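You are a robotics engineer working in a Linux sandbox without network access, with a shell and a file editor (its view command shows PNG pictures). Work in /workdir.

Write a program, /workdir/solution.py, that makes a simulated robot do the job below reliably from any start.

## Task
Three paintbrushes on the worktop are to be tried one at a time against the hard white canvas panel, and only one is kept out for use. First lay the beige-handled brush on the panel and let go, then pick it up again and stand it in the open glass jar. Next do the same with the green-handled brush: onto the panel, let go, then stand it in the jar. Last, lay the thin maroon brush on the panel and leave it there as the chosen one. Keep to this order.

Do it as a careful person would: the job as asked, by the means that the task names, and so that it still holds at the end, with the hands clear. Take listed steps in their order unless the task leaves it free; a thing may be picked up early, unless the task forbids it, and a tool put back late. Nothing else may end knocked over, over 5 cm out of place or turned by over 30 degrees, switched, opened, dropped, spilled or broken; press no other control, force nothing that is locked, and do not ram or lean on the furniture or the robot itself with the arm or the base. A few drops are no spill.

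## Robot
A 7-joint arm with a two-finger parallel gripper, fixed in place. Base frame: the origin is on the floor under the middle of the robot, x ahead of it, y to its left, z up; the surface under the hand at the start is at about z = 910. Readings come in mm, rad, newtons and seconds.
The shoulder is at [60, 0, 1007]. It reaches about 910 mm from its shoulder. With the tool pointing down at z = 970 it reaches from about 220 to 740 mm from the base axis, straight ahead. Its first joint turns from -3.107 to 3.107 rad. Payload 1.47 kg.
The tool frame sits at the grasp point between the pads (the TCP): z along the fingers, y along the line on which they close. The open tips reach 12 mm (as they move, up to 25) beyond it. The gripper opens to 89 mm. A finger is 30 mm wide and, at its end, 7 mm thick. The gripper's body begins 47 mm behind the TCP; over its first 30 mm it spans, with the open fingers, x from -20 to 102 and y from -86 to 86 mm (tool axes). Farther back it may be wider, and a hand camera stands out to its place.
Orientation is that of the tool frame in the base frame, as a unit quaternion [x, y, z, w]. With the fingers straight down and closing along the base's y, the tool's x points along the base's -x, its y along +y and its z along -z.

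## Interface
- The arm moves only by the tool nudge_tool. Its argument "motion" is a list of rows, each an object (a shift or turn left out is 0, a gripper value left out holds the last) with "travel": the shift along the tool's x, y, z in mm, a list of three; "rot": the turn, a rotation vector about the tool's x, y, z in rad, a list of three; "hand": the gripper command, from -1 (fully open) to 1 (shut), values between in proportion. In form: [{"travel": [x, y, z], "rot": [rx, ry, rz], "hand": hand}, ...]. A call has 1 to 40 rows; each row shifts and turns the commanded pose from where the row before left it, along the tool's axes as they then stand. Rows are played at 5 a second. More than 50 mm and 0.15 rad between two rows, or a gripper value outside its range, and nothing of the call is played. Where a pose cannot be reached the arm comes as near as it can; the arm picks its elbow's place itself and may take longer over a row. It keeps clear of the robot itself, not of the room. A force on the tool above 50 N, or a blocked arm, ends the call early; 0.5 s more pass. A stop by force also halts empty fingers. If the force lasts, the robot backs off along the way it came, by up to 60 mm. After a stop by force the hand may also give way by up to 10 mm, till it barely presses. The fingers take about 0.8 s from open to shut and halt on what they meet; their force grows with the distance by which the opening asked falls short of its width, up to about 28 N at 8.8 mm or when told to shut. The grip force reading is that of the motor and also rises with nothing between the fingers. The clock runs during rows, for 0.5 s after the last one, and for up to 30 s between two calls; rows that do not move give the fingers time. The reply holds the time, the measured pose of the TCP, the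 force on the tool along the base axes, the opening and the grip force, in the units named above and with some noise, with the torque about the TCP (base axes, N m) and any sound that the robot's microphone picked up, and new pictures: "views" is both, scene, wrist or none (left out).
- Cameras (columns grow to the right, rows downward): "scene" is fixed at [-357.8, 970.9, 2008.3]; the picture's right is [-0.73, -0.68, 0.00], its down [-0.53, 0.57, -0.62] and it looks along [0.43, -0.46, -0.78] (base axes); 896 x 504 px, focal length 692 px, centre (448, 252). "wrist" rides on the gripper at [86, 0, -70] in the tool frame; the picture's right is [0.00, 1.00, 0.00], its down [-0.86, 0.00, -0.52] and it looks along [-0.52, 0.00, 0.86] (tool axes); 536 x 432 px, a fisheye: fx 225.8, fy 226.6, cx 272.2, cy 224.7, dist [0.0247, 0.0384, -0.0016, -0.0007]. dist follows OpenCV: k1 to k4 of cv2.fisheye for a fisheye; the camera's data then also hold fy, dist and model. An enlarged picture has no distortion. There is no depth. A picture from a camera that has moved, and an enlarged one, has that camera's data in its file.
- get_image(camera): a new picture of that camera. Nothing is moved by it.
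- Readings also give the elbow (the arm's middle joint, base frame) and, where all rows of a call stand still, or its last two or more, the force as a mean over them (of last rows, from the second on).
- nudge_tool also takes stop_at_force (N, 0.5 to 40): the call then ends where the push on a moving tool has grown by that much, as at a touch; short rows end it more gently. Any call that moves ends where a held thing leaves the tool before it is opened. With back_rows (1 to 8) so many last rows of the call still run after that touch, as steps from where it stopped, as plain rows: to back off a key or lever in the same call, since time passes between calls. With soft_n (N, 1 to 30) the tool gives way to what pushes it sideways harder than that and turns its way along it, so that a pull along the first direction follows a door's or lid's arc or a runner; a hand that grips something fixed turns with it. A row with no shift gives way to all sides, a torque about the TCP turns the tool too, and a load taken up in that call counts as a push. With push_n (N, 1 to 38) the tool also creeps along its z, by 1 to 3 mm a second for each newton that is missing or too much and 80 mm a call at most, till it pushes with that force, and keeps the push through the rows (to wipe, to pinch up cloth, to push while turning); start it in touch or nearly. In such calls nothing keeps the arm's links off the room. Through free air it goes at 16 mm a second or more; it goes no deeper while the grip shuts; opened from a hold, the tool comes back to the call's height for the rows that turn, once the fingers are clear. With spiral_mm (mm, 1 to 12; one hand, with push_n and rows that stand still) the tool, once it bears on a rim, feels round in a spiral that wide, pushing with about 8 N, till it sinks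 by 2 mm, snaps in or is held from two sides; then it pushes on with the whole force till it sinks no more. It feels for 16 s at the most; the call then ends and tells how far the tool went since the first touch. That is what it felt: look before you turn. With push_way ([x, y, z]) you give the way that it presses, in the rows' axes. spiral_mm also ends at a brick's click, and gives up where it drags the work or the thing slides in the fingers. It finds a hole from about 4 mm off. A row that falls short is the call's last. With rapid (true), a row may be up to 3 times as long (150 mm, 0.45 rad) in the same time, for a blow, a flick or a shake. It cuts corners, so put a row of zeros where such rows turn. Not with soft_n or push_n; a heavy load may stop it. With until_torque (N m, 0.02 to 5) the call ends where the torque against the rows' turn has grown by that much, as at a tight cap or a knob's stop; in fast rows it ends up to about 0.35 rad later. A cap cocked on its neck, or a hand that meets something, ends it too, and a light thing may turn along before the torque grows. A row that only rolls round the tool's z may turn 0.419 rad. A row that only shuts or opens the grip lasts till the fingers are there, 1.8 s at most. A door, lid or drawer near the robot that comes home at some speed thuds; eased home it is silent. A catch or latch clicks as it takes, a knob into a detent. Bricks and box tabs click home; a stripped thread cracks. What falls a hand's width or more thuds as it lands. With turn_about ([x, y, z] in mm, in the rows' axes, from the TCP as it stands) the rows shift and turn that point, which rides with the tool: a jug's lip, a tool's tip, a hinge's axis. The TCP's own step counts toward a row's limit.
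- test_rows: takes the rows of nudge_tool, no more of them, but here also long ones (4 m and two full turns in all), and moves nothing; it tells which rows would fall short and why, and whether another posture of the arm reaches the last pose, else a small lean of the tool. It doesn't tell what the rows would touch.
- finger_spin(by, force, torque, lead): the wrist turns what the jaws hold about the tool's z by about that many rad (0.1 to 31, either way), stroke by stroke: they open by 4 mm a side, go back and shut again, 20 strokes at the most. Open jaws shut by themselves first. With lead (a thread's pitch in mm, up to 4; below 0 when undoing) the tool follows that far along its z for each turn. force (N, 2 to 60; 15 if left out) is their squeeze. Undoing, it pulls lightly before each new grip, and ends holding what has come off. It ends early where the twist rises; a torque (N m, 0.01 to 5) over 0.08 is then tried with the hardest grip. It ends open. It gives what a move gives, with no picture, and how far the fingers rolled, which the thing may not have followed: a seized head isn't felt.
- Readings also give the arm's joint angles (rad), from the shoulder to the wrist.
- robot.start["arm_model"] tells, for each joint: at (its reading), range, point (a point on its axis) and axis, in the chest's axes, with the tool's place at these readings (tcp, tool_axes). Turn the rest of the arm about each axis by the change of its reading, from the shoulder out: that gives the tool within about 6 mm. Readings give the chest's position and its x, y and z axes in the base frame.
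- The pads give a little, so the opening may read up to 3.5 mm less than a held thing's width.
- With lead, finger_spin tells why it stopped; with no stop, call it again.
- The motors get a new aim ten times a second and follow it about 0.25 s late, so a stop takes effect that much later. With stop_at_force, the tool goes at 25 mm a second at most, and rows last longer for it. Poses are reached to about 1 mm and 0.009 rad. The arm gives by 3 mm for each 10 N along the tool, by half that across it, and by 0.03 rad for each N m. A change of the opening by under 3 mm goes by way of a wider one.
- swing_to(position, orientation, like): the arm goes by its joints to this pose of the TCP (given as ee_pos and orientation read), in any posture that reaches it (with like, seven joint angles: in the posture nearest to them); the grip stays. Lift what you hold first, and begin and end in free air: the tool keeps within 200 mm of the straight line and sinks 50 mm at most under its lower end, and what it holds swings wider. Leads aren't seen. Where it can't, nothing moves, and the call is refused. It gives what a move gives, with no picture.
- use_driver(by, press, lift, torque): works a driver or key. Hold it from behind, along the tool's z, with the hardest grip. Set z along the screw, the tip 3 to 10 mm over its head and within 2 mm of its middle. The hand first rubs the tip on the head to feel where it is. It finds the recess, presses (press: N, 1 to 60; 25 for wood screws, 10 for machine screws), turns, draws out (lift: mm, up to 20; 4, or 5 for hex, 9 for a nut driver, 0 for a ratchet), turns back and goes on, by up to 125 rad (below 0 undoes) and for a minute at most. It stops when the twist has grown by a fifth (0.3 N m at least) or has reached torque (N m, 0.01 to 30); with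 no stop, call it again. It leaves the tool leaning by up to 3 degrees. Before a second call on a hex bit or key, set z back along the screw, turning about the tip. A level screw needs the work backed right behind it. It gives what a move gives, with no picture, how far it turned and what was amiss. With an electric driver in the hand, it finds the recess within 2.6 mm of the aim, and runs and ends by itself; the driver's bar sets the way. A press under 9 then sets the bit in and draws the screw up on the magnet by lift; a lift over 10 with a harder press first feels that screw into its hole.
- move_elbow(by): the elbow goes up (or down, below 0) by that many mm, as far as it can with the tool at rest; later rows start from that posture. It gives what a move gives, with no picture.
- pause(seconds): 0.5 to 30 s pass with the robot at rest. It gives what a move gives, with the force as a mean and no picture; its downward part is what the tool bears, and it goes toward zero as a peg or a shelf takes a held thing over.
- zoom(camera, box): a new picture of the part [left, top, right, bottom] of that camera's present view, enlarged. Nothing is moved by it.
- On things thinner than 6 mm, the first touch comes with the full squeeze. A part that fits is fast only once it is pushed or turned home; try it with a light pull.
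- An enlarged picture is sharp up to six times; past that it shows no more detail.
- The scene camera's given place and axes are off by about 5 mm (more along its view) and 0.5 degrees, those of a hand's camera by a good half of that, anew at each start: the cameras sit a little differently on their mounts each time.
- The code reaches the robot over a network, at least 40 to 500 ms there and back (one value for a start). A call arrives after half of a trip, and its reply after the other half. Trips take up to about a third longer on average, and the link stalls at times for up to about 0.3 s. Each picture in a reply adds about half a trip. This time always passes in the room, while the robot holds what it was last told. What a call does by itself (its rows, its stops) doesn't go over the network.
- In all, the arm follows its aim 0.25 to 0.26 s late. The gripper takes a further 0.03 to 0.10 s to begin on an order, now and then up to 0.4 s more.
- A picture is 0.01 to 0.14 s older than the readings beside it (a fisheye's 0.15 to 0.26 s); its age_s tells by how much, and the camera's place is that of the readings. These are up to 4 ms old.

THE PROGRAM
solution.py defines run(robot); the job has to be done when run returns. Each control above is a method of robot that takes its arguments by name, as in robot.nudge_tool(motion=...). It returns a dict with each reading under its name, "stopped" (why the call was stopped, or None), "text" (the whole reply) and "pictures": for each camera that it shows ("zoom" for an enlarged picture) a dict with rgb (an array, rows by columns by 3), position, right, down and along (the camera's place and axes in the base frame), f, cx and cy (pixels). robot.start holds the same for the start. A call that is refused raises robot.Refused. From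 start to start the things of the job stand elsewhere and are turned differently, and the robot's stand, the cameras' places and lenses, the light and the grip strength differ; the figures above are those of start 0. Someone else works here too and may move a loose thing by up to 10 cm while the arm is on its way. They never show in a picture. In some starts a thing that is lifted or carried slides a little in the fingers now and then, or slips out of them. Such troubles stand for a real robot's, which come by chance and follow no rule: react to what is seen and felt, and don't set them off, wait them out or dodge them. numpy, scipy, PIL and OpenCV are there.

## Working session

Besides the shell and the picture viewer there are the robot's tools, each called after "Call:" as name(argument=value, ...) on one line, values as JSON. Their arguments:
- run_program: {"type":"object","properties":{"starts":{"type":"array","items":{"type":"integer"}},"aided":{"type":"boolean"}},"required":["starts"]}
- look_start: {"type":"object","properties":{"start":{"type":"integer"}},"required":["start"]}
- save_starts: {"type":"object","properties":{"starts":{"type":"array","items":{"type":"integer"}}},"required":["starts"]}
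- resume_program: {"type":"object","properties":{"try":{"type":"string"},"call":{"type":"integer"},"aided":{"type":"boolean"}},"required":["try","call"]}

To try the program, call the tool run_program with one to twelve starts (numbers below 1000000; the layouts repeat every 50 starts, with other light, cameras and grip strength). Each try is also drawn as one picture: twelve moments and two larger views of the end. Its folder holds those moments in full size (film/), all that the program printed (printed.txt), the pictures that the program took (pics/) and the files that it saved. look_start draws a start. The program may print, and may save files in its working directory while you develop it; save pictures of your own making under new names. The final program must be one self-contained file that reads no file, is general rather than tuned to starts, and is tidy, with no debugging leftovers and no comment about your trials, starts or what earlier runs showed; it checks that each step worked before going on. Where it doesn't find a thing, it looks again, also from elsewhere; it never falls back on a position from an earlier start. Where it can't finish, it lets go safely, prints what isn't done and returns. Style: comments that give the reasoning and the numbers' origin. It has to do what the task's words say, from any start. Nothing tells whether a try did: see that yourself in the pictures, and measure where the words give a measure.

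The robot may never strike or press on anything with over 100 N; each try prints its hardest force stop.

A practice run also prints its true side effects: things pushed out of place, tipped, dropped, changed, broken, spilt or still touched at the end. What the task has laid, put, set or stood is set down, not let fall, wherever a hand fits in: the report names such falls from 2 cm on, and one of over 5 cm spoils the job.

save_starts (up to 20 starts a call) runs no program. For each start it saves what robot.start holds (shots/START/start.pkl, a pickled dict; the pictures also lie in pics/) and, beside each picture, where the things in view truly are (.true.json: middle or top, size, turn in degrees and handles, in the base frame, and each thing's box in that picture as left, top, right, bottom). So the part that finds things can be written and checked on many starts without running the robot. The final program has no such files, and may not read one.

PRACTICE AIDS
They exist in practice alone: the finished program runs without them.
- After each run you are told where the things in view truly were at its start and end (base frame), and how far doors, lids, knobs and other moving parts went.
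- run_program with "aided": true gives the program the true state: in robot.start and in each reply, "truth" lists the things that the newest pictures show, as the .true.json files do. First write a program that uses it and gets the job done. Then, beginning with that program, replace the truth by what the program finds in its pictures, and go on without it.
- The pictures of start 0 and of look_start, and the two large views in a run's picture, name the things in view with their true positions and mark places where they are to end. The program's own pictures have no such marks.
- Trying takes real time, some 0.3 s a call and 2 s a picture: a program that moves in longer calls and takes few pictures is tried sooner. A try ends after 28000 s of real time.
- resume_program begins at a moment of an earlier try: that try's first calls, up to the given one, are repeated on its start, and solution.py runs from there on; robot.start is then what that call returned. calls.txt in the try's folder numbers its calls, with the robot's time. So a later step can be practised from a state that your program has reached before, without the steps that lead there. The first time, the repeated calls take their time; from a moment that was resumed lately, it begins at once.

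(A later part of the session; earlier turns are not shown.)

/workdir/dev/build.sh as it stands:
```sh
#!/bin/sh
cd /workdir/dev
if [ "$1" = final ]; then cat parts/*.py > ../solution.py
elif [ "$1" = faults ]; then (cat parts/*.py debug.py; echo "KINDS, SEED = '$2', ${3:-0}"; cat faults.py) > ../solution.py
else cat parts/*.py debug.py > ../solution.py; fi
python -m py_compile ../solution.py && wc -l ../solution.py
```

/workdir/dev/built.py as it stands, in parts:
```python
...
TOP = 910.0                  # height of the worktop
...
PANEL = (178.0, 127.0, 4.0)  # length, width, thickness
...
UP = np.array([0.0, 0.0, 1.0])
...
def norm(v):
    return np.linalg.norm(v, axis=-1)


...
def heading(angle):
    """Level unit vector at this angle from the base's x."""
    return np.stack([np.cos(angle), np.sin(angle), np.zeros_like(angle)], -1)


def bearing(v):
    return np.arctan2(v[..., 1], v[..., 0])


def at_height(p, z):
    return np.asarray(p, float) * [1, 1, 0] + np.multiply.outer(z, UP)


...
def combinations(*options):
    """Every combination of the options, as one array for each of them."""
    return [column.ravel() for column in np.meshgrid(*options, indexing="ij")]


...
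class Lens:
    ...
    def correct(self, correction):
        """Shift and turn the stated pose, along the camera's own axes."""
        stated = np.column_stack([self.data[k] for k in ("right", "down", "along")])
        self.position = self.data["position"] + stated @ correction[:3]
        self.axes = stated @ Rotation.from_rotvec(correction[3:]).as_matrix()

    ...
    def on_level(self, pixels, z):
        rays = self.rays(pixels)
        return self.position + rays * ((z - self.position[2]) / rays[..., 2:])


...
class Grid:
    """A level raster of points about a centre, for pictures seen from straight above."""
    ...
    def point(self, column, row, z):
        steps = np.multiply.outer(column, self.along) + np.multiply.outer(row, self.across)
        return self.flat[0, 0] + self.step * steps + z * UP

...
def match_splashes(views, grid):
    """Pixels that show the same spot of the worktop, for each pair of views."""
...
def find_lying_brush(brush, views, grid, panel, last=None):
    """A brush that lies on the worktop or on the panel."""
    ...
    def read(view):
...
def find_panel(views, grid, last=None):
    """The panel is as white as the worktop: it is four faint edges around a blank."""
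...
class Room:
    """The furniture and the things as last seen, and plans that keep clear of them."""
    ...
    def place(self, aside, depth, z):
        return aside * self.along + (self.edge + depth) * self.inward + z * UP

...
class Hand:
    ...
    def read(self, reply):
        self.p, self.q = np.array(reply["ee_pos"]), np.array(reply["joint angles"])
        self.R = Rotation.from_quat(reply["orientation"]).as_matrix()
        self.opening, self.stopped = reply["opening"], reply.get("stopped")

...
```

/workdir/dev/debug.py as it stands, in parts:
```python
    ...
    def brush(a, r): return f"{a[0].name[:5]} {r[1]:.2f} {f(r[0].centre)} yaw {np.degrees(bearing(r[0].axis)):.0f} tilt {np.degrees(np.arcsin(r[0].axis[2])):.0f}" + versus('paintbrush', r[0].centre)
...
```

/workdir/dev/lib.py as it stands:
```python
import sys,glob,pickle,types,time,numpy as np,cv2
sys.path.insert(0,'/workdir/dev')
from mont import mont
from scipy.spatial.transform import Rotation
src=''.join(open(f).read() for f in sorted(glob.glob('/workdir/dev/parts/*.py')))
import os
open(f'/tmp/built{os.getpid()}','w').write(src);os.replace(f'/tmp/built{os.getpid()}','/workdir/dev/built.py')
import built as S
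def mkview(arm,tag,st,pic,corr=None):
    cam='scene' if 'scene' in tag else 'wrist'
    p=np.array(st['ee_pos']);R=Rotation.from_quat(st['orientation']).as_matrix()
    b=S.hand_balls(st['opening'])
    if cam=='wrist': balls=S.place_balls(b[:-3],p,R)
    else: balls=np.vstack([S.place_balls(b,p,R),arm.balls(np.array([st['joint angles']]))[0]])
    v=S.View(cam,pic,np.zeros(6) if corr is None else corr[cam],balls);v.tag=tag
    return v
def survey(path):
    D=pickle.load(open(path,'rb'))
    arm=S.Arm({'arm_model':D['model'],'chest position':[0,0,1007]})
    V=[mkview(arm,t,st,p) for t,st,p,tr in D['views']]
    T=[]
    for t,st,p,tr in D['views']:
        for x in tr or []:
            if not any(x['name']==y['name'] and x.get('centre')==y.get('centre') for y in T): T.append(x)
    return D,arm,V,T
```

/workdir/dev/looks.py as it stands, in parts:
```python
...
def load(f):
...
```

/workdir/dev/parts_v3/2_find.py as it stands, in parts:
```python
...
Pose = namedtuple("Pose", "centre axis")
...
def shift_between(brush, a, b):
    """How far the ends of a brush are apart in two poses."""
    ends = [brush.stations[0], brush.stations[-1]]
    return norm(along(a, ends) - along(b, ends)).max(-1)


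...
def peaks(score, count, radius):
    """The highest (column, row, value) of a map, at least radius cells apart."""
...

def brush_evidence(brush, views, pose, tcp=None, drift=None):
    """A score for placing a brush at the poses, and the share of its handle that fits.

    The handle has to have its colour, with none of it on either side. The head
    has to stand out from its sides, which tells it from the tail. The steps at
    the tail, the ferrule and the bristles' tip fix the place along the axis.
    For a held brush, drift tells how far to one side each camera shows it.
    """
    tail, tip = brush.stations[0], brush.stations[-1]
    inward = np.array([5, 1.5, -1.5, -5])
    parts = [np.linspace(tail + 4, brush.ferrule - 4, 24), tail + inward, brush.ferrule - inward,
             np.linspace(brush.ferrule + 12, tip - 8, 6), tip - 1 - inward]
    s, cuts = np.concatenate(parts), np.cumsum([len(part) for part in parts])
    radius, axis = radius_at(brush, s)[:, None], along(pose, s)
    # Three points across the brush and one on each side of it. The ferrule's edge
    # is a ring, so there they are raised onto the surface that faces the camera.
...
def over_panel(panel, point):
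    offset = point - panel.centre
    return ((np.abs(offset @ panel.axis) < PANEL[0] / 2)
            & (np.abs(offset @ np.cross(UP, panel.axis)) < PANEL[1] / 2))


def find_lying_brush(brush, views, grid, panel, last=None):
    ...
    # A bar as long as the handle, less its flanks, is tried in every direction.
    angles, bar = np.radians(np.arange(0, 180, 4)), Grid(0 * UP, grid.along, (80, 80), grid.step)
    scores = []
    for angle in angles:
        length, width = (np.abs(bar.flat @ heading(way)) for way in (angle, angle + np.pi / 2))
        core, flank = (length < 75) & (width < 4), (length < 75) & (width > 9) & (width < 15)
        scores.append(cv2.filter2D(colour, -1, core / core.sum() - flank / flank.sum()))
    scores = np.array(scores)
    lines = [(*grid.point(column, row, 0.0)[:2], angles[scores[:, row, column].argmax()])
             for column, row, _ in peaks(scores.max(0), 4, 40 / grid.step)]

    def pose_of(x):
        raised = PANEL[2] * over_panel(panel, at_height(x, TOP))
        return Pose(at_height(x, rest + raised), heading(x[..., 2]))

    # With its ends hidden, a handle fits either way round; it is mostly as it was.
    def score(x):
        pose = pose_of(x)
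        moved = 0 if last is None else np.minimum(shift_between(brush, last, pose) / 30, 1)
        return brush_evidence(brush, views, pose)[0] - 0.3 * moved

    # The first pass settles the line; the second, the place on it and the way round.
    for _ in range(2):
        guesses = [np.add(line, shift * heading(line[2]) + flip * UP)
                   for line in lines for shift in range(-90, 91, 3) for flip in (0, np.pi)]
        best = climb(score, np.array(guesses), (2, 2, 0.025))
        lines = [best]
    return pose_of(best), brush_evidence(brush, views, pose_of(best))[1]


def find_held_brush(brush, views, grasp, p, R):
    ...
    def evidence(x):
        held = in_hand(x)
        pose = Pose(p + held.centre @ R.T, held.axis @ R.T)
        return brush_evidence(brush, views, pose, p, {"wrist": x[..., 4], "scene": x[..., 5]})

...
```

View /workdir/dev/m.png

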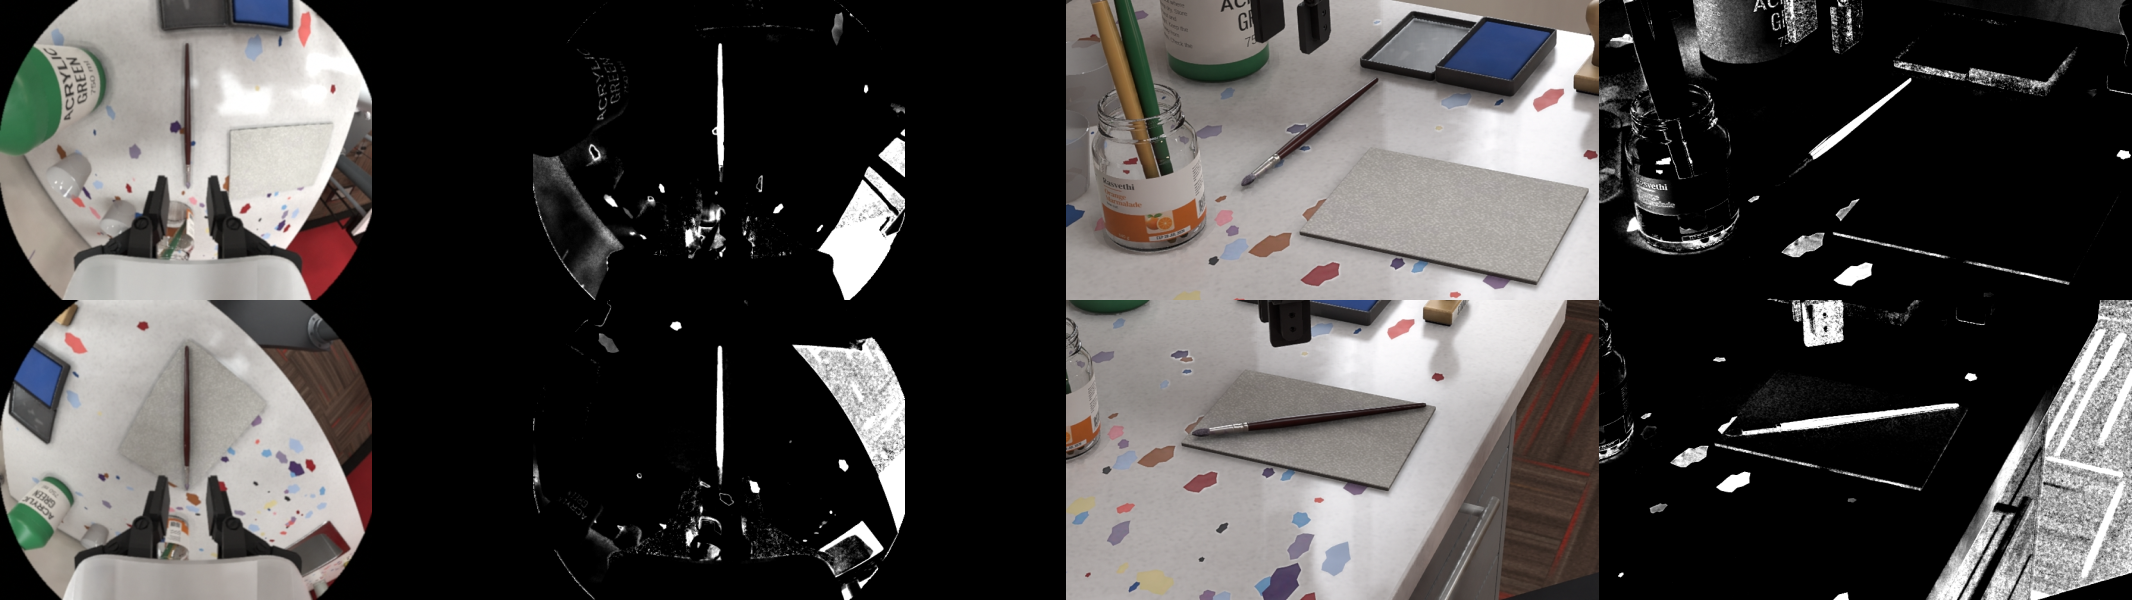

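```bash
cd /workdir/dev && export OMP_NUM_THREADS=1 && cat > t51.py <<'E'
from looks import *
np.set_printoptions(precision=1,suppress=True,linewidth=150)
L0=load('/workdir/runs/020_start39/look00.pkl')
room=S.Room(None,L0['n'],L0['e']);grid=S.Grid(room.place(0,290,S.TOP),room.along,(640,330),1.5)
panel,_=S.find_panel(L0['V'],grid)
for name,tr in (('look27',(396,397)),('look28',(396,397)),('look32',(248,341))):
    L=load(f'/workdir/runs/020_start39/{name}.pkl')
    g=S.Grid(np.array([*tr,910.]),room.along,(230,230),1.5)
    for V in ([L['V'][0]],[L['V'][1]],L['V']):
        p,s=S.find_lying_brush(S.MAROON_BRUSH,V,g,panel)
        d=np.r_[p.centre[:2]-tr,0]
        print(name,[v.camera for v in V],round(s,2),'along/side err',round(d@p.axis,1),round(d@np.cross(S.UP,p.axis),1),round(np.degrees(S.bearing(p.axis)),1))
V=[v for v in L0['V'] if not v.fisheye]
for v in V: v.correct(np.zeros(6))
pairs=S.match_splashes(V,grid)
for v in V: v.correct(L0['corr'][v.camera])
for a,pa,b,pb in pairs:
    A=a.on_level(pa,S.TOP);d=(A-b.on_level(pb,S.TOP))[:,:2]
    print(V.index(a),a.camera,V.index(b),b.camera,len(d),'at',np.median(A,0)[:2],'med',np.median(d,0),'|d|',np.round(np.median(S.norm(d)),1))
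E
python t51.py
```

```text
look27 ['wrist'] 0.82 along/side err 0.7 -2.6 130.5
look27 ['scene'] 0.8 along/side err 2.3 3.3 129.8
look27 ['wrist', 'scene'] 0.37 along/side err -28.5 0.7 -49.9
look28 ['wrist'] 0.82 along/side err -0.1 -2.5 130.6
look28 ['scene'] 0.74 along/side err 2.2 3.3 129.9
look28 ['wrist', 'scene'] 0.42 along/side err -0.5 -0.9 131.3
look32 ['wrist'] 0.86 along/side err 1.0 -2.3 82.3
look32 ['scene'] 0.77 along/side err 0.6 4.1 81.2
look32 ['wrist', 'scene'] 0.32 along/side err 1.2 0.3 -95.7
0 wrist 2 wrist 7 at [487.6 274.2] med [0.6 3.3] |d| 4.5
0 wrist 4 wrist 7 at [501.6 272.1] med [-3.8  3.2] |d| 5.2
0 wrist 6 wrist 4 at [515.1 286.1] med [-1.8  4.9] |d| 5.3
1 scene 2 wrist 3 at [400.8 408.1] med [ 1.8 -2.1] |d| 2.8
1 scene 3 scene 77 at [417.3 455.8] med [-0.1 -0.1] |d| 0.2
1 scene 4 wrist 8 at [259.9 415.3] med [-0.2 -0.2] |d| 1.3
1 scene 5 scene 74 at [400.8 460.7] med [-0.4 -0.1] |d| 0.5
1 scene 6 wrist 13 at [249.3 508.4] med [-0.6 -0.1] |d| 1.5
1 scene 7 scene 25 at [540.  256.8] med [0.3 0. ] |d| 0.5
1 scene 8 wrist 12 at [201.  521.1] med [0.1 0.2] |d| 1.3
1 scene 9 scene 40 at [511.6 368.1] med [ 0.2 -0. ] |d| 0.3
1 scene 10 wrist 12 at [250.9 651. ] med [-0.1 -0.1] |d| 0.5
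1 scene 11 scene 57 at [486.4 405.7] med [ 0.2 -0. ] |d| 0.2
2 wrist 3 scene 8 at [443.5 224.6] med [6.  6.2] |d| 11.4
2 wrist 4 wrist 15 at [462.9 252.1] med [-1.5  0.1] |d| 3.6
2 wrist 5 scene 8 at [443.5 224.6] med [-1.1  1.3] |d| 9.5
2 wrist 6 wrist 9 at [488.8 407.2] med [-0.4  0.4] |d| 1.4
2 wrist 7 scene 5 at [568.4 189.7] med [12.   5.2] |d| 14.3
2 wrist 8 wrist 3 at [372.3 418. ] med [-0.5 -0.1] |d| 0.8
2 wrist 9 scene 7 at [462.9 214.4] med [0.3 2. ] |d| 13.1
2 wrist 11 scene 8 at [443.5 224.6] med [-0.5  2.7] |d| 11.0
3 scene 4 wrist 9 at [246.3 421.1] med [-0.4  0.1] |d| 0.4
3 scene 5 scene 80 at [339.7 504.7] med [-0.2 -0. ] |d| 0.3
3 scene 6 wrist 15 at [246.3 528.9] med [-0.4  0. ] |d| 1.2
3 scene 7 scene 25 at [532.1 272.6] med [0.5 0. ] |d| 0.7
3 scene 8 wrist 22 at [180.4 545.1] med [0.2 0. ] |d| 0.7
3 scene 9 scene 38 at [505.5 379.4] med [0.3 0.1] |d| 0.5
3 scene 10 wrist 26 at [194.1 664.5] med [-0.1 -0.1] |d| 0.4
3 scene 11 scene 53 at [469.1 422.5] med [0.3 0.1] |d| 0.4
4 wrist 5 scene 10 at [313.4 356.4] med [ 0.3 -0. ] |d| 1.0
4 wrist 6 wrist 21 at [426.9 441.2] med [-0.   0.4] |d| 1.1
4 wrist 7 scene 2 at [452.   74.2] med [25.2 20. ] |d| 32.2
4 wrist 8 wrist 14 at [309.1 445.7] med [-0.1  0.2] |d| 0.5
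4 wrist 9 scene 4 at [446.1 152.1] med [14.2 10.5] |d| 18.0
4 wrist 10 wrist 4 at [243.4 447.9] med [0.1 0. ] |d| 0.5
4 wrist 11 scene 5 at [431.1 205.7] med [ 2.6 -0. ] |d| 2.6
5 scene 6 wrist 14 at [246.2 521.7] med [-0.1  0.1] |d| 1.3
5 scene 7 scene 27 at [519.7 248.4] med [ 1. -0.] |d| 1.2
5 scene 8 wrist 24 at [168.5 544. ] med [0.4 0.3] |d| 0.7
5 scene 9 scene 41 at [503.7 320.3] med [ 1.  -0.1] |d| 1.2
5 scene 10 wrist 27 at [189.3 662. ] med [ 0.1 -0.1] |d| 0.4
5 scene 11 scene 58 at [465.5 406. ] med [0.5 0. ] |d| 0.7
6 wrist 7 scene 1 at [550.8 397.5] med [ 38.5 -19.3] |d| 43.1
6 wrist 8 wrist 20 at [222.  520.6] med [ 0.1 -0. ] |d| 1.2
6 wrist 9 scene 3 at [466.1 397.5] med [ 1.1 -0.7] |d| 1.4
6 wrist 10 wrist 11 at [189.6 595.6] med [ 0.1 -0. ] |d| 0.5
6 wrist 11 scene 5 at [402.8 397.5] med [1.2 0.1] |d| 1.5
7 scene 9 scene 24 at [511.2 230.9] med [-0.1  0.1] |d| 0.2
7 scene 11 scene 24 at [511.2 230.9] med [-0.2  0.1] |d| 0.3
8 wrist 10 wrist 25 at [102.4 593.3] med [-0.1  0.1] |d| 0.4
8 wrist 11 scene 1 at [366.4 425.5] med [-0.8  1.2] |d| 1.4
9 scene 11 scene 38 at [496.8 344.2] med [-0. -0.] |d| 0.1
10 wrist 11 scene 1 at [341.7 602.4] med [ 0.5 -0.2] |d| 0.5
```

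```bash
cd /workdir/dev && python - <<'E'
import glob,re
for f in sorted(glob.glob('/workdir/runs/*/log.txt')):
    if f.split('/')[-2][:3]<'010': continue
    t=open(f).read()
    m=[float(x) for x in re.findall(r'lying_brush maroo (\S+)',t)]
    b=[float(x) for x in re.findall(r'lying_brush (?:beige|green) (\S+)',t)]
    p=[float(x) for x in re.findall(r'  panel (\S+)',t)];j=[float(x) for x in re.findall(r'  jar (\S+)',t)]
    if m and min(m)<.62: print(f.split('/')[-2],'maroon',sorted(m)[:4],'panel',min(p),'jar',min(j))
print(len([f for f in glob.glob('/workdir/runs/*/log.txt') if f.split('/')[-2][:3]>='010']))
E
grep -E "  (panel|jar) " ../runs/020_start39/log.txt | awk '{printf "%s %s; ",$2,$3}'; sed -n 1,40p faults.py | head -5; ls ../runs | cut -c1-3 | uniq -c | tr '\n' ' '
```

```text
011_start9 maroon [0.6, 0.7, 0.8, 0.83] panel 0.2 jar 0.2
013_start16 maroon [0.53, 0.62, 0.76, 0.76] panel 0.19 jar 0.16
013_start19 maroon [0.56, 0.63, 0.63, 0.72] panel 0.27 jar 0.21
013_start64 maroon [0.6, 0.64, 0.7, 0.74] panel 0.3 jar 0.23
014_start101 maroon [0.55, 0.56, 0.6, 0.72] panel 0.28 jar 0.23
014_start102 maroon [0.55, 0.62, 0.62, 0.63] panel 0.32 jar 0.46
014_start106 maroon [0.54, 0.72, 0.78, 0.79] panel 0.27 jar 0.2
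014_start118 maroon [0.5, 0.5, 0.55, 0.56] panel 0.28 jar 0.28
015_start109 maroon [-0.02, 0.61, 0.62, 0.66] panel 0.32 jar 0.25
020_start39 maroon [0.31, 0.34, 0.41, 0.62] panel 0.32 jar 0.2
37
panel 0.41; jar 0.32; panel 0.43; panel 0.38; panel 0.37; jar 0.41; jar 0.39; jar 0.20; panel 0.41; panel 0.38; panel 0.35; jar 0.34; jar 0.34; jar 0.22; panel 0.38; panel 0.32; panel 0.33; panel 0.38; 

# ---- development only: injected faults ----
_run2 = run
def run(robot):
      1 002       1 003       1 004      12 005      10 006       1 007       6 008       6 009       1 010       6 011       6 012       6 013       6 014       6 015       4 016       2 017      10 018      10 019       1 020 
```

```bash
cd /workdir/dev && export OMP_NUM_THREADS=1 && python - <<'E'
p='parts/2_find.py'
s=open(p).read()
def rep(old,new):
    global s
    assert s.count(old)==1,old
    s=s.replace(old,new)
rep('''    For a held brush, drift tells how far to one side each camera shows it.
''','''    Drift tells how far to one side each camera shows it; tcp is for a held brush.
''')
rep('def brush_evidence(brush, views, pose, tcp=None, drift=None):','def brush_evidence(brush, views, pose, drift=None, tcp=None):')
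rep('''brush_evidence(brush, views, pose, p, {"wrist": x[..., 4], "scene": x[..., 5]})''','''brush_evidence(brush, views, pose, {"wrist": x[..., 4], "scene": x[..., 5]}, p)''')
rep('''    lines = [(*grid.point(column, row, 0.0)[:2], angles[scores[:, row, column].argmax()])
''','''    lines = [(*grid.point(column, row, 0.0)[:2], angles[scores[:, row, column].argmax()], 0)
''')
rep('''    # With its ends hidden, a handle fits either way round; it is mostly as it was.
    def score(x):
        pose = pose_of(x)
        moved = 0 if last is None else np.minimum(shift_between(brush, last, pose) / 30, 1)
        return brush_evidence(brush, views, pose)[0] - 0.3 * moved

    # The first pass settles the line; the second, the place on it and the way round.
    for _ in range(2):
        guesses = [np.add(line, shift * heading(line[2]) + flip * UP)
                   for line in lines for shift in range(-90, 91, 3) for flip in (0, np.pi)]
        best = climb(score, np.array(guesses), (2, 2, 0.025))
        lines = [best]
    return pose_of(best), brush_evidence(brush, views, pose_of(best))[1]
''','''    # The cameras may still be a thin handle's width apart; it lies midway between them.
    def evidence(x):
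        return brush_evidence(brush, views, pose_of(x), {"wrist": x[..., 3], "scene": -x[..., 3]})

    # With its ends hidden, a handle fits either way round; it is mostly as it was.
    def score(x):
        moved = 0 if last is None else np.minimum(shift_between(brush, last, pose_of(x)) / 30, 1)
        return evidence(x)[0] - 0.3 * moved - 0.03 * np.abs(x[..., 3])

    # The first pass settles the line; the second, the place on it and the way round.
    for _ in range(2):
        guesses = [(x + shift * np.cos(angle), y + shift * np.sin(angle), angle + flip,
                    drift * np.cos(flip))
                   for x, y, angle, drift in lines
                   for shift in range(-90, 91, 3) for flip in (0, np.pi)]
        best = climb(score, np.array(guesses), (2, 2, 0.025, 2))
        lines = [best]
    return pose_of(best), evidence(best)[1]
''')
open(p,'w').write(s)
E
cat > t52.py <<'E'
# lying fits, old against new, on logged looks; optional extra sideways error of the hand's camera
from looks import *
import re,importlib.util
open('/tmp/old_built.py','w').write(''.join(open(f).read() for f in sorted(glob.glob('/workdir/dev/parts_v3/*.py'))))
sp=importlib.util.spec_from_file_location('old','/tmp/old_built.py');O=importlib.util.module_from_spec(sp);sp.loader.exec_module(O)
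extra=float(sys.argv[2]) if len(sys.argv)>2 else 0
drifts=[];_c=S.climb
def climb(*a):
    r=_c(*a);drifts.append(r[-1]);return r
S.climb=climb
rows=[]
for d in sorted(glob.glob('/workdir/runs/'+sys.argv[1])):
    look=None;panel=None;n=0;out=[]
    for line in open(d+'/log.txt'):
        m=re.search(r'look(\d\d)',line)
        if m: look=m.group(0)
        m=re.search(r'  panel \S+ \[(\S+) (\S+) (\S+)\] yaw (\S+)',line)
        if m: x=list(map(float,m.groups()));panel=S.Pose(np.array(x[:3]),S.heading(np.radians(x[3]+90)))
        m=re.search(r'lying_brush (maroo) \S+ \[(\S+) (\S+) (\S+)\] yaw (\S+)',line)
        if m:
            L=load(f'{d}/{look}.pkl')
            if L['kind']!='look': continue
            x=list(map(float,m.groups()[1:]));last=S.Pose(np.array(x[:3]),S.heading(np.radians(x[3])))
            if extra: L['V'][0].correct(L['corr']['wrist']+np.array([extra,0,0,0,0,0]))
            g=S.Grid(last.centre,np.cross(S.UP,L['n']),(230,230),1.5)
            po,so=O.find_lying_brush(S.MAROON_BRUSH,L['V'],g,panel)
            pn,sn=S.find_lying_brush(S.MAROON_BRUSH,L['V'],g,panel)
            rows.append((so,sn,drifts[-1],po.axis@last.axis<0,pn.axis@last.axis<0,S.norm(po.centre-last.centre),S.norm(pn.centre-last.centre)))
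            out.append(f"{so:.2f}>{sn:.2f} d{drifts[-1]:+.1f}{' oldflip'*int(rows[-1][3])}{' NEWFLIP'*int(rows[-1][4])}")
    if len(sys.argv)<3: print(d[14:],' | '.join(out))
r=np.array(rows,float);print('n',len(r),'min',r[:,:2].min(0).round(2),'mean',r[:,:2].mean(0).round(2),'rms d',np.sqrt((r[:,2]**2).mean()).round(2),'flips',r[:,3:5].sum(0),'max shift',r[:,5:].max(0).round(1))
E
python t52.py '020_*'; python t52.py '01[37]_*' & python t52.py '01[37]_*' 6; wait
```

```text
Traceback (most recent call last):
  File "/workdir/dev/t52.py", line 27, in <module>
    pn,sn=S.find_lying_brush(S.MAROON_BRUSH,L['V'],g,panel)
          ~~~~~~~~~~~~~~~~~~^^^^^^^^^^^^^^^^^^^^^^^^^^^^^^^
  File "/workdir/dev/built.py", line 583, in find_lying_brush
    best = climb(score, np.array(guesses), (2, 2, 0.025, 2))
  File "/workdir/dev/t52.py", line 9, in climb
    r=_c(*a);drifts.append(r[-1]);return r
  File "/workdir/dev/built.py", line 461, in climb
    best = guesses[np.argsort(-score(guesses))[:6]]
                               ~~~~~^^^^^^^^^
  File "/workdir/dev/built.py", line 575, in score
    return evidence(x)[0] - 0.3 * moved - 0.03 * np.abs(x[..., 3])
           ~~~~~~~~^^^
  File "/workdir/dev/built.py", line 570, in evidence
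    return brush_evidence(brush, views, pose_of(x), {"wrist": x[..., 3], "scene": -x[..., 3]})
                                        ~~~~~~~^^^
  File "/workdir/dev/built.py", line 565, in pose_of
    raised = PANEL[2] * over_panel(panel, at_height(x, TOP))
                                          ~~~~~~~~~^^^^^^^^
  File "/workdir/dev/built.py", line 67, in at_height
    return np.asarray(p, float) * [1, 1, 0] + np.multiply.outer(z, UP)
           ~~~~~~~~~~~~~~~~~~~~~^~~~~~~~~~~
ValueError: operands could not be broadcast together with shapes (488,4) (3,) 
Traceback (most recent call last):
  File "/workdir/dev/t52.py", line 27, in <module>
    pn,sn=S.find_lying_brush(S.MAROON_BRUSH,L['V'],g,panel)
          ~~~~~~~~~~~~~~~~~~^^^^^^^^^^^^^^^^^^^^^^^^^^^^^^^
  File "/workdir/dev/built.py", line 583, in find_lying_brush
    best = climb(score, np.array(guesses), (2, 2, 0.025, 2))
  File "/workdir/dev/t52.py", line 9, in climb
    r=_c(*a);drifts.append(r[-1]);return r
  File "/workdir/dev/built.py", line 461, in climb
    best = guesses[np.argsort(-score(guesses))[:6]]
                               ~~~~~^^^^^^^^^
  File "/workdir/dev/built.py", line 575, in score
    return evidence(x)[0] - 0.3 * moved - 0.03 * np.abs(x[..., 3])
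           ~~~~~~~~^^^
  File "/workdir/dev/built.py", line 570, in evidence
    return brush_evidence(brush, views, pose_of(x), {"wrist": x[..., 3], "scene": -x[..., 3]})
                                        ~~~~~~~^^^
  File "/workdir/dev/built.py", line 565, in pose_of
    raised = PANEL[2] * over_panel(panel, at_height(x, TOP))
                                          ~~~~~~~~~^^^^^^^^
  File "/workdir/dev/built.py", line 67, in at_height
    return np.asarray(p, float) * [1, 1, 0] + np.multiply.outer(z, UP)
           ~~~~~~~~~~~~~~~~~~~~~^~~~~~~~~~~
ValueError: operands could not be broadcast together with shapes (488,4) (3,) 
Traceback (most recent call last):
  File "/workdir/dev/t52.py", line 27, in <module>
    pn,sn=S.find_lying_brush(S.MAROON_BRUSH,L['V'],g,panel)
          ~~~~~~~~~~~~~~~~~~^^^^^^^^^^^^^^^^^^^^^^^^^^^^^^^
  File "/workdir/dev/built.py", line 583, in find_lying_brush
    best = climb(score, np.array(guesses), (2, 2, 0.025, 2))
  File "/workdir/dev/t52.py", line 9, in climb
    r=_c(*a);drifts.append(r[-1]);return r
  File "/workdir/dev/built.py", line 461, in climb
    best = guesses[np.argsort(-score(guesses))[:6]]
                               ~~~~~^^^^^^^^^
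  File "/workdir/dev/built.py", line 575, in score
    return evidence(x)[0] - 0.3 * moved - 0.03 * np.abs(x[..., 3])
           ~~~~~~~~^^^
  File "/workdir/dev/built.py", line 570, in evidence
    return brush_evidence(brush, views, pose_of(x), {"wrist": x[..., 3], "scene": -x[..., 3]})
                                        ~~~~~~~^^^
  File "/workdir/dev/built.py", line 565, in pose_of
    raised = PANEL[2] * over_panel(panel, at_height(x, TOP))
                                          ~~~~~~~~~^^^^^^^^
  File "/workdir/dev/built.py", line 67, in at_height
    return np.asarray(p, float) * [1, 1, 0] + np.multiply.outer(z, UP)
           ~~~~~~~~~~~~~~~~~~~~~^~~~~~~~~~~
ValueError: operands could not be broadcast together with shapes (488,4) (3,) 
```

```bash
cd /workdir/dev && export OMP_NUM_THREADS=1 && python - <<'E'
p='parts/2_find.py'
s=open(p).read()
old='''        raised = PANEL[2] * over_panel(panel, at_height(x, TOP))
        return Pose(at_height(x, rest + raised), heading(x[..., 2]))
'''
new='''        spot = at_height(x[..., :3], TOP)
        return Pose(at_height(spot, rest + PANEL[2] * over_panel(panel, spot)), heading(x[..., 2]))
'''
assert old in s
open(p,'w').write(s.replace(old,new))
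E
python t52.py '020_*' 2>&1 | tail -3; (python t52.py '01[37]_*' 2>&1 | tail -12) & (python t52.py '01[37]_*' 6 2>&1 | tail -2; python t52.py '020_*' -5 2>&1 | tail -2); wait
```

```text
020_start39 0.34>0.86 d-2.3 | 0.42>0.86 d-2.7 | 0.31>0.85 d-2.7 NEWFLIP | 0.74>0.82 d-0.9
n 4 min [0.31 0.82] mean [0.45 0.85] rms d 2.26 flips [0. 1.] max shift [0.6 2.3]
013_start15 0.90>0.91 d-0.3 | 0.64>0.62 d+0.0 oldflip NEWFLIP | 0.92>0.92 d+0.4 | 0.73>0.73 d+0.8
013_start16 0.62>0.70 d-0.9 | 0.53>0.61 d-1.1 | 0.76>0.91 d-1.8 | 0.76>0.76 d-0.7
013_start17 0.74>0.74 d-0.2 | 0.66>0.66 d-0.2 | 0.68>0.71 d-0.3 | 0.85>0.87 d-0.4
013_start18 0.77>0.80 d-0.7 | 0.77>0.84 d-1.0 | 0.74>0.88 d-1.2 | 0.70>0.81 d-0.7
013_start19 0.72>0.77 d-0.9 | 0.55>0.59 d-1.7 | 0.80>0.87 d-1.0 | 0.76>0.78 d-0.5
013_start64 0.63>0.73 d+1.1 | 0.60>0.64 d+0.1 | 0.70>0.86 d+1.5 | 0.83>0.85 d+0.8
017_start107 0.88>0.88 d+0.1 | 0.82>0.83 d-0.1 | 0.85>0.88 d+0.2 | 0.82>0.89 d+0.8
017_start57 0.78>0.88 d-1.1 | 0.69>0.79 d-0.9 | 0.86>0.89 d-0.3 | 0.86>0.87 d-0.2
n 32 min [0.53 0.59] mean [0.75 0.8 ] rms d 0.85 flips [1. 1.] max shift [28.2 28.3]
n 32 min [0.01 0.15] mean [0.31 0.71] rms d 2.41 flips [9. 6.] max shift [242.  241.9]
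n 4 min [0.18 0.19] mean [0.41 0.56] rms d 2.41 flips [1. 1.] max shift [213.  212.8]
```

```bash
cd /workdir/dev && export OMP_NUM_THREADS=1 && python - <<'E'
p='parts/2_find.py'
s=open(p).read()
def rep(old,new):
    global s
    assert s.count(old)==1,old
    s=s.replace(old,new)
rep('''angles[scores[:, row, column].argmax()], 0)
             for column, row, _ in peaks(scores.max(0), 4, 40 / grid.step)]
''','''angles[scores[:, row, column].argmax()], 0)
             for column, row, _ in peaks(scores.max(0), 4, 40 / grid.step)]
    if last is not None:
        lines += [(*last.centre[:2], bearing(last.axis), drift) for drift in (-5, -2.5, 0, 2.5, 5)]
''')
open(p,'w').write(s)
t=open('t52.py').read()
t=t.replace("po,so=O.find_lying_brush(S.MAROON_BRUSH,L['V'],g,panel)","pl=S.Pose(last.centre+rng.normal(0,2,3)*[1,1,0],S.heading(S.bearing(last.axis)+rng.normal(0,.02)))\n            po,so=O.find_lying_brush(S.MAROON_BRUSH,L['V'],g,panel,pl)").replace("pn,sn=S.find_lying_brush(S.MAROON_BRUSH,L['V'],g,panel)","pn,sn=S.find_lying_brush(S.MAROON_BRUSH,L['V'],g,panel,pl)").replace("rows=[]","rows=[];rng=np.random.default_rng(1)")
open('t52.py','w').write(t)
E
(python t52.py '01[3457]_*' 0 2>&1 | tail -1;python t52.py '020_*' -5 2>&1 | tail -1; python t52.py '020_*' 5 2>&1 | tail -1) & (python t52.py '01[37]_*' 6 2>&1 | tail -1; python t52.py '01[37]_*' -9 2>&1 | tail -1); wait
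```

```text
n 32 min [0.01 0.15] mean [0.31 0.78] rms d 2.55 flips [6. 0.] max shift [81.1 77. ]
n 32 min [-0.    0.13] mean [0.18 0.6 ] rms d 2.79 flips [14.  2.] max shift [367.4  26.2]
n 74 min [0.5  0.52] mean [0.74 0.81] rms d 0.93 flips [2. 1.] max shift [245.  273.2]
n 4 min [0.18 0.8 ] mean [0.44 0.85] rms d 4.05 flips [1. 1.] max shift [213.    3.4]
n 4 min [0.27 0.82] mean [0.68 0.84] rms d 1.42 flips [1. 1.] max shift [4.5 4.6]
```

```bash
cd /workdir/dev && export OMP_NUM_THREADS=1 && sed -i 's|            out.append(f"{so:.2f}|            if sn<.45 or rows[-1][6]>10: print(d[14:],look,round(so,2),round(sn,2),"d",round(drifts[-1],1),"shift",round(rows[-1][6]),line[8:60].strip(),[round(S.find_lying_brush(S.MAROON_BRUSH,[v],g,panel,pl)[1],2) for v in L["V"]])\n&|' t52.py && (python t52.py '01[45]_*' 0 2>&1 | tail -6) & (cd /workdir/dev; sleep 1; python t52.py '01[37]_*' 6 2>&1 | tail -6; python t52.py '01[37]_*' -9 2>&1 | tail -12); wait
```

```text
013_start19 look35 0.15 0.15 d 1.4 shift 77 lying_brush maroo 0.56 [556 422 914] yaw 49 tilt 0 [np.float64(0.69), np.float64(0.5)]
n 32 min [0.01 0.15] mean [0.31 0.79] rms d 2.59 flips [6. 0.] max shift [81.1 77. ]
015_start109 look31 0.48 0.79 d -1.4 shift 273 lying_brush maroo -0.02 [313 139 914] yaw -43 tilt [np.float64(0.74), np.float64(-0.02)]
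n 42 min [0.48 0.51] mean [0.73 0.81] rms d 0.98 flips [1. 1.] max shift [234.  273.1]
013_start15 look32 0.11 0.66 d 4.4 shift 26 lying_brush maroo 0.92 [392 333 918] yaw 123 tilt 0 [np.float64(0.86), np.float64(0.86)]
013_start16 look27 0.12 0.33 d 2.2 shift 12 lying_brush maroo 0.62 [482 -450 914] yaw 108 tilt [np.float64(0.72), np.float64(0.58)]
013_start16 look32 0.08 0.44 d 0.4 shift 4 lying_brush maroo 0.76 [309 -365 918] yaw 87 tilt 0 [np.float64(0.86), np.float64(0.82)]
013_start17 look28 0.29 0.21 d 1.8 shift 2 lying_brush maroo 0.66 [491 429 914] yaw 120 tilt 0 [np.float64(0.61), np.float64(0.58)]
013_start17 look32 0.06 0.43 d 3.0 shift 7 lying_brush maroo 0.68 [340 288 918] yaw 87 tilt 0 [np.float64(0.69), np.float64(0.83)]
013_start18 look28 0.11 0.4 d -1.9 shift 3 lying_brush maroo 0.77 [464 408 914] yaw 43 tilt 0 [np.float64(0.78), np.float64(0.8)]
013_start18 look32 0.21 0.44 d -2.5 shift 1 lying_brush maroo 0.74 [301 277 918] yaw 97 tilt 0 [np.float64(0.84), np.float64(0.82)]
013_start64 look27 0.32 0.34 d -0.9 shift 5 lying_brush maroo 0.64 [465 380 914] yaw 168 tilt 0 [np.float64(0.68), np.float64(0.67)]
017_start57 look27 0.0 0.43 d -1.8 shift 1 lying_brush maroo 0.78 [461 465 914] yaw 90 tilt 0 [np.float64(0.82), np.float64(0.8)]
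017_start57 look32 0.15 0.44 d -2.7 shift 3 lying_brush maroo 0.85 [329 297 918] yaw 46 tilt 0 [np.float64(0.84), np.float64(0.82)]
017_start57 look34 0.09 0.44 d -2.5 shift 3 lying_brush maroo 0.86 [329 298 918] yaw 46 tilt 0 [np.float64(0.79), np.float64(0.82)]
n 32 min [-0.    0.21] mean [0.18 0.65] rms d 3.2 flips [14.  2.] max shift [367.4  26.2]
```

```bash
cd /workdir/dev && export OMP_NUM_THREADS=1 && python - <<'E'
p='parts/2_find.py'
s=open(p).read()
a=s.index("    # The first pass settles the line; the second, the place on it and the way round.")
b=s.index("    return pose_of(best), evidence(best)[1]")
s=s[:a]+'''    # The passes settle the line, each camera's share of it, then the place and way round.
    lengthwise = combinations(range(-90, 91, 3), 0, 0, (0, np.pi))
    sideways = combinations(0, range(-7, 8), range(-7, 8), 0)
    for ahead, aside, apart, flip in (lengthwise, sideways, lengthwise):
        guesses = []
        for x, y, angle, drift in lines:
            spot = x + 1j * y + (ahead + 1j * aside) * np.exp(1j * angle)
            guesses += zip(spot.real, spot.imag, angle + flip, (drift + apart) * np.cos(flip))
        best = climb(score, np.array(guesses), (2, 2, 0.025, 1.5))
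        lines = [best]
'''+s[b:]
s=s.replace("lines += [(*last.centre[:2], bearing(last.axis), drift) for drift in (-5, -2.5, 0, 2.5, 5)]","lines.append((*last.centre[:2], bearing(last.axis), 0))")
open(p,'w').write(s)
E
(python t52.py '01[3457]_*' 0 2>&1 | tail -6; python t52.py '020_*' -5 2>&1 | tail -3) & (cd /workdir/dev; sleep 1; python t52.py '01[37]_*' 6 2>&1 | tail -6; python t52.py '01[37]_*' -9 2>&1 | tail -8); wait
```

```text
013_start19 look35 0.15 0.28 d -3.1 shift 77 lying_brush maroo 0.56 [556 422 914] yaw 49 tilt 0 [np.float64(0.7), np.float64(0.49)]
017_start57 look32 0.08 0.76 d -2.8 shift 13 lying_brush maroo 0.85 [329 297 918] yaw 46 tilt 0 [np.float64(0.84), np.float64(0.82)]
n 32 min [0.01 0.28] mean [0.31 0.79] rms d 2.64 flips [6. 0.] max shift [81.1 77. ]
013_start15 look28 0.15 0.65 d 3.9 shift 28 lying_brush maroo 0.90 [483 488 914] yaw 147 tilt 0 [np.float64(0.85), np.float64(0.84)]
013_start16 look32 0.08 0.07 d 0.1 shift 242 lying_brush maroo 0.76 [309 -365 918] yaw 87 tilt 0 [np.float64(0.86), np.float64(0.82)]
013_start17 look27 0.27 0.46 d -4.1 shift 84 lying_brush maroo 0.74 [491 429 914] yaw 120 tilt 0 [np.float64(0.65), np.float64(0.73)]
013_start17 look32 0.06 0.43 d 2.9 shift 7 lying_brush maroo 0.68 [340 288 918] yaw 87 tilt 0 [np.float64(0.69), np.float64(0.83)]
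013_start18 look32 0.21 0.76 d 1.9 shift 15 lying_brush maroo 0.74 [301 277 918] yaw 97 tilt 0 [np.float64(0.84), np.float64(0.82)]
017_start57 look32 0.15 0.41 d 3.5 shift 58 lying_brush maroo 0.85 [329 297 918] yaw 46 tilt 0 [np.float64(0.84), np.float64(0.82)]
017_start57 look34 0.09 0.34 d 3.8 shift 78 lying_brush maroo 0.86 [329 298 918] yaw 46 tilt 0 [np.float64(0.8), np.float64(0.81)]
n 32 min [-0.    0.07] mean [0.18 0.71] rms d 3.65 flips [14.  2.] max shift [367.4 242.5]
015_start109 look31 0.55 0.79 d -1.4 shift 273 lying_brush maroo -0.02 [313 139 914] yaw -43 tilt [np.float64(0.75), np.float64(-0.02)]
n 74 min [0.5  0.51] mean [0.74 0.8 ] rms d 0.94 flips [2. 1.] max shift [245. 273.]
020_start39 look32 0.18 0.18 d 0.1 shift 213 lying_brush maroo 0.31 [248 340 918] yaw -96 tilt 0 [np.float64(0.86), np.float64(0.65)]
n 4 min [0.18 0.18] mean [0.44 0.68] rms d 3.45 flips [1. 1.] max shift [213.  212.9]
```

```bash
cd /workdir/dev && export OMP_NUM_THREADS=1 && python - <<'E'
p='parts/2_find.py'
s=open(p).read()
s=s.replace("lines.append((*last.centre[:2], bearing(last.axis), 0))","lines += [(*last.centre[:2], bearing(last.axis), drift) for drift in (-5, -2.5, 0, 2.5, 5)]")
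open(p,'w').write(s)
E
(python t52.py '01[3457]_*' 0 2>&1 | tail -6; python t52.py '020_*' -5 2>&1 | tail -3) & (cd /workdir/dev; sleep 1; python t52.py '01[37]_*' 6 2>&1 | tail -6; python t52.py '01[37]_*' -9 2>&1 | tail -8); wait
```

```text
013_start19 look35 0.15 0.28 d -3.1 shift 77 lying_brush maroo 0.56 [556 422 914] yaw 49 tilt 0 [np.float64(0.7), np.float64(0.5)]
n 32 min [0.01 0.28] mean [0.31 0.79] rms d 2.62 flips [6. 0.] max shift [81.1 77. ]
013_start15 look32 0.11 0.86 d 4.5 shift 41 lying_brush maroo 0.92 [392 333 918] yaw 123 tilt 0 [np.float64(0.86), np.float64(0.86)]
013_start16 look32 0.08 0.44 d 0.4 shift 4 lying_brush maroo 0.76 [309 -365 918] yaw 87 tilt 0 [np.float64(0.86), np.float64(0.82)]
013_start16 look34 0.22 0.67 d 2.1 shift 11 lying_brush maroo 0.76 [308 -368 918] yaw 86 tilt 0 [np.float64(0.61), np.float64(0.84)]
013_start17 look32 0.06 0.43 d 2.8 shift 7 lying_brush maroo 0.68 [340 288 918] yaw 87 tilt 0 [np.float64(0.69), np.float64(0.83)]
n 32 min [-0.    0.43] mean [0.18 0.77] rms d 3.67 flips [14.  3.] max shift [367.4  40.8]
015_start109 look31 0.55 0.79 d -1.4 shift 273 lying_brush maroo -0.02 [313 139 914] yaw -43 tilt [np.float64(0.75), np.float64(-0.01)]
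n 74 min [0.5  0.51] mean [0.74 0.8 ] rms d 0.94 flips [2. 1.] max shift [245. 273.]
n 4 min [0.18 0.8 ] mean [0.44 0.85] rms d 4.04 flips [1. 1.] max shift [213.    3.4]
```

```bash
cd /workdir/dev && export OMP_NUM_THREADS=1 && cat > t53.py <<'E'
# all lying fits in logged runs (surveys too): new result against the logged one
from looks import *
import re
B={'beige':S.BEIGE_BRUSH,'green':S.GREEN_BRUSH,'maroo':S.MAROON_BRUSH};rng=np.random.default_rng(0)
rows={'look':[],'survey':[]};T={'look':[],'survey':[]}
for d in sorted(glob.glob('/workdir/runs/'+sys.argv[1])):
    look=None;panel=None;cache={}
    for line in open(d+'/log.txt'):
        m=re.search(r'look(\d\d)',line)
        if m: look=m.group(0)
        m=re.search(r'  panel \S+ \[(\S+) (\S+) (\S+)\] yaw (\S+)',line)
        if m: x=list(map(float,m.groups()));panel=S.Pose(np.array(x[:3]),S.heading(np.radians(x[3]+90)))
        m=re.search(r'lying_brush (\S+) (\S+) \[(\S+) (\S+) (\S+)\] yaw (\S+)',line)
        if m:
            if look not in cache: cache={look:load(f'{d}/{look}.pkl')}
            L=cache[look];b=B[m.group(1)];so,*x=map(float,m.groups()[1:]);last=S.Pose(np.array(x[:3]),S.heading(np.radians(x[3])))
            if L['kind']=='look' and rng.random()<.5: continue
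            room=S.Room(None,L['n'],L['e']);t=time.time()
            if L['kind']=='look':
                pl=S.Pose(last.centre+rng.normal(0,2,3)*[1,1,0],S.heading(S.bearing(last.axis)+rng.normal(0,.02)))
                pn,sn=S.find_lying_brush(b,L['V'],S.Grid(last.centre,room.along,(230,230),1.5),panel,pl)
            else: pn,sn=S.find_lying_brush(b,L['V'],S.Grid(room.place(0,290,S.TOP),room.along,(640,330),1.5),panel)
            T[L['kind']].append(time.time()-t)
            sh=S.shift_between(b,last,pn)
            if so>.3: rows[L['kind']].append((so,sn,sh))
            if so<=.3 or sh>7 or sn<so-.1: print(d[14:],look,L['kind'],b.name,so,round(sn,2),'shift',round(sh))
for k,r in rows.items():
    r=np.array(r);print(k,len(r),'min',r[:,:2].min(0).round(2),'mean',r.mean(0).round(2),'time',np.mean(T[k]).round(2))
E
(python t53.py '01[37]_*' 2>&1 | tail -14) & (sleep 1; python t53.py '014_*' 2>&1 | tail -24); wait
```

```text
013_start19 look26 survey beige brush 0.01 0.0 shift 2
look 67 min [0.53 0.58] mean [0.79 0.83 1.41] time 0.73
survey 26 min [0.63 0.64] mean [0.82 0.83 1.04] time 5.63
014_start101 look23 survey beige brush -0.01 -0.01 shift 2
014_start104 look17 survey beige brush 0.01 0.04 shift 257
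014_start106 look30 survey beige brush 0.11 0.11 shift 1
014_start106 look30 survey green brush 0.08 0.0 shift 532
014_start116 look23 survey beige brush 0.14 0.14 shift 1
014_start116 look23 survey green brush 0.3 0.38 shift 18
014_start116 look25 survey beige brush 0.14 0.14 shift 1
014_start116 look26 look green brush 0.35 0.45 shift 271
014_start116 look28 survey beige brush 0.14 0.14 shift 1
014_start116 look28 survey green brush 0.31 0.39 shift 20
014_start116 look30 survey beige brush 0.14 0.14 shift 1
014_start116 look33 survey beige brush 0.14 0.14 shift 1
014_start116 look33 survey green brush 0.3 0.39 shift 49
014_start118 look17 survey beige brush 0.21 0.26 shift 4
look 51 min [0.32 0.39] mean [0.72 0.76 6.86] time 0.71
survey 48 min [0.31 0.36] mean [0.76 0.77 1.27] time 5.86
```

```bash
cd /workdir/dev && sed -n '/^def find_lying_brush/,/^def find_held_brush/p' parts/2_find.py && ./build.sh final && awk 'length>100' ../solution.py | wc -l && python -m pyflakes ../solution.py 2>&1 | head; md5sum ../solution.py
```

```text
def find_lying_brush(brush, views, grid, panel, last=None):
    """A brush that lies on the worktop or on the panel."""
    rest = TOP + radius_at(brush, 20)
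    colour = colour_at(views, brush.colour, grid.points(rest + PANEL[2] / 2))
    # A bar as long as the handle, less its flanks, is tried in every direction.
    angles, bar = np.radians(np.arange(0, 180, 4)), Grid(0 * UP, grid.along, (80, 80), grid.step)
    scores = []
    for angle in angles:
        length, width = (np.abs(bar.flat @ heading(way)) for way in (angle, angle + np.pi / 2))
        core, flank = (length < 75) & (width < 4), (length < 75) & (width > 9) & (width < 15)
        scores.append(cv2.filter2D(colour, -1, core / core.sum() - flank / flank.sum()))
    scores = np.array(scores)
    lines = [(*grid.point(column, row, 0.0)[:2], angles[scores[:, row, column].argmax()], 0)
             for column, row, _ in peaks(scores.max(0), 4, 40 / grid.step)]
    if last is not None:
        lines += [(*last.centre[:2], bearing(last.axis), drift) for drift in (-5, -2.5, 0, 2.5, 5)]

    def pose_of(x):
        spot = at_height(x[..., :3], TOP)
        return Pose(at_height(spot, rest + PANEL[2] * over_panel(panel, spot)), heading(x[..., 2]))

    # The cameras may still be a thin handle's width apart; it lies midway between them.
    def evidence(x):
        return brush_evidence(brush, views, pose_of(x), {"wrist": x[..., 3], "scene": -x[..., 3]})

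    # With its ends hidden, a handle fits either way round; it is mostly as it was.
    def score(x):
        moved = 0 if last is None else np.minimum(shift_between(brush, last, pose_of(x)) / 30, 1)
        return evidence(x)[0] - 0.3 * moved - 0.03 * np.abs(x[..., 3])

    # The passes settle the line, each camera's share of it, then the place and way round.
    lengthwise = combinations(range(-90, 91, 3), 0, 0, (0, np.pi))
    sideways = combinations(0, range(-7, 8), range(-7, 8), 0)
    for ahead, aside, apart, flip in (lengthwise, sideways, lengthwise):
        guesses = []
        for x, y, angle, drift in lines:
            spot = x + 1j * y + (ahead + 1j * aside) * np.exp(1j * angle)
            guesses += zip(spot.real, spot.imag, angle + flip, (drift + apart) * np.cos(flip))
        best = climb(score, np.array(guesses), (2, 2, 0.025, 1.5))
        lines = [best]
    return pose_of(best), evidence(best)[1]


def find_held_brush(brush, views, grasp, p, R):
1667 ../solution.py
0
python3.13: No module named pyflakes
b9d96cd79f366264fbb33b8bf159bbe1  ../solution.py
```

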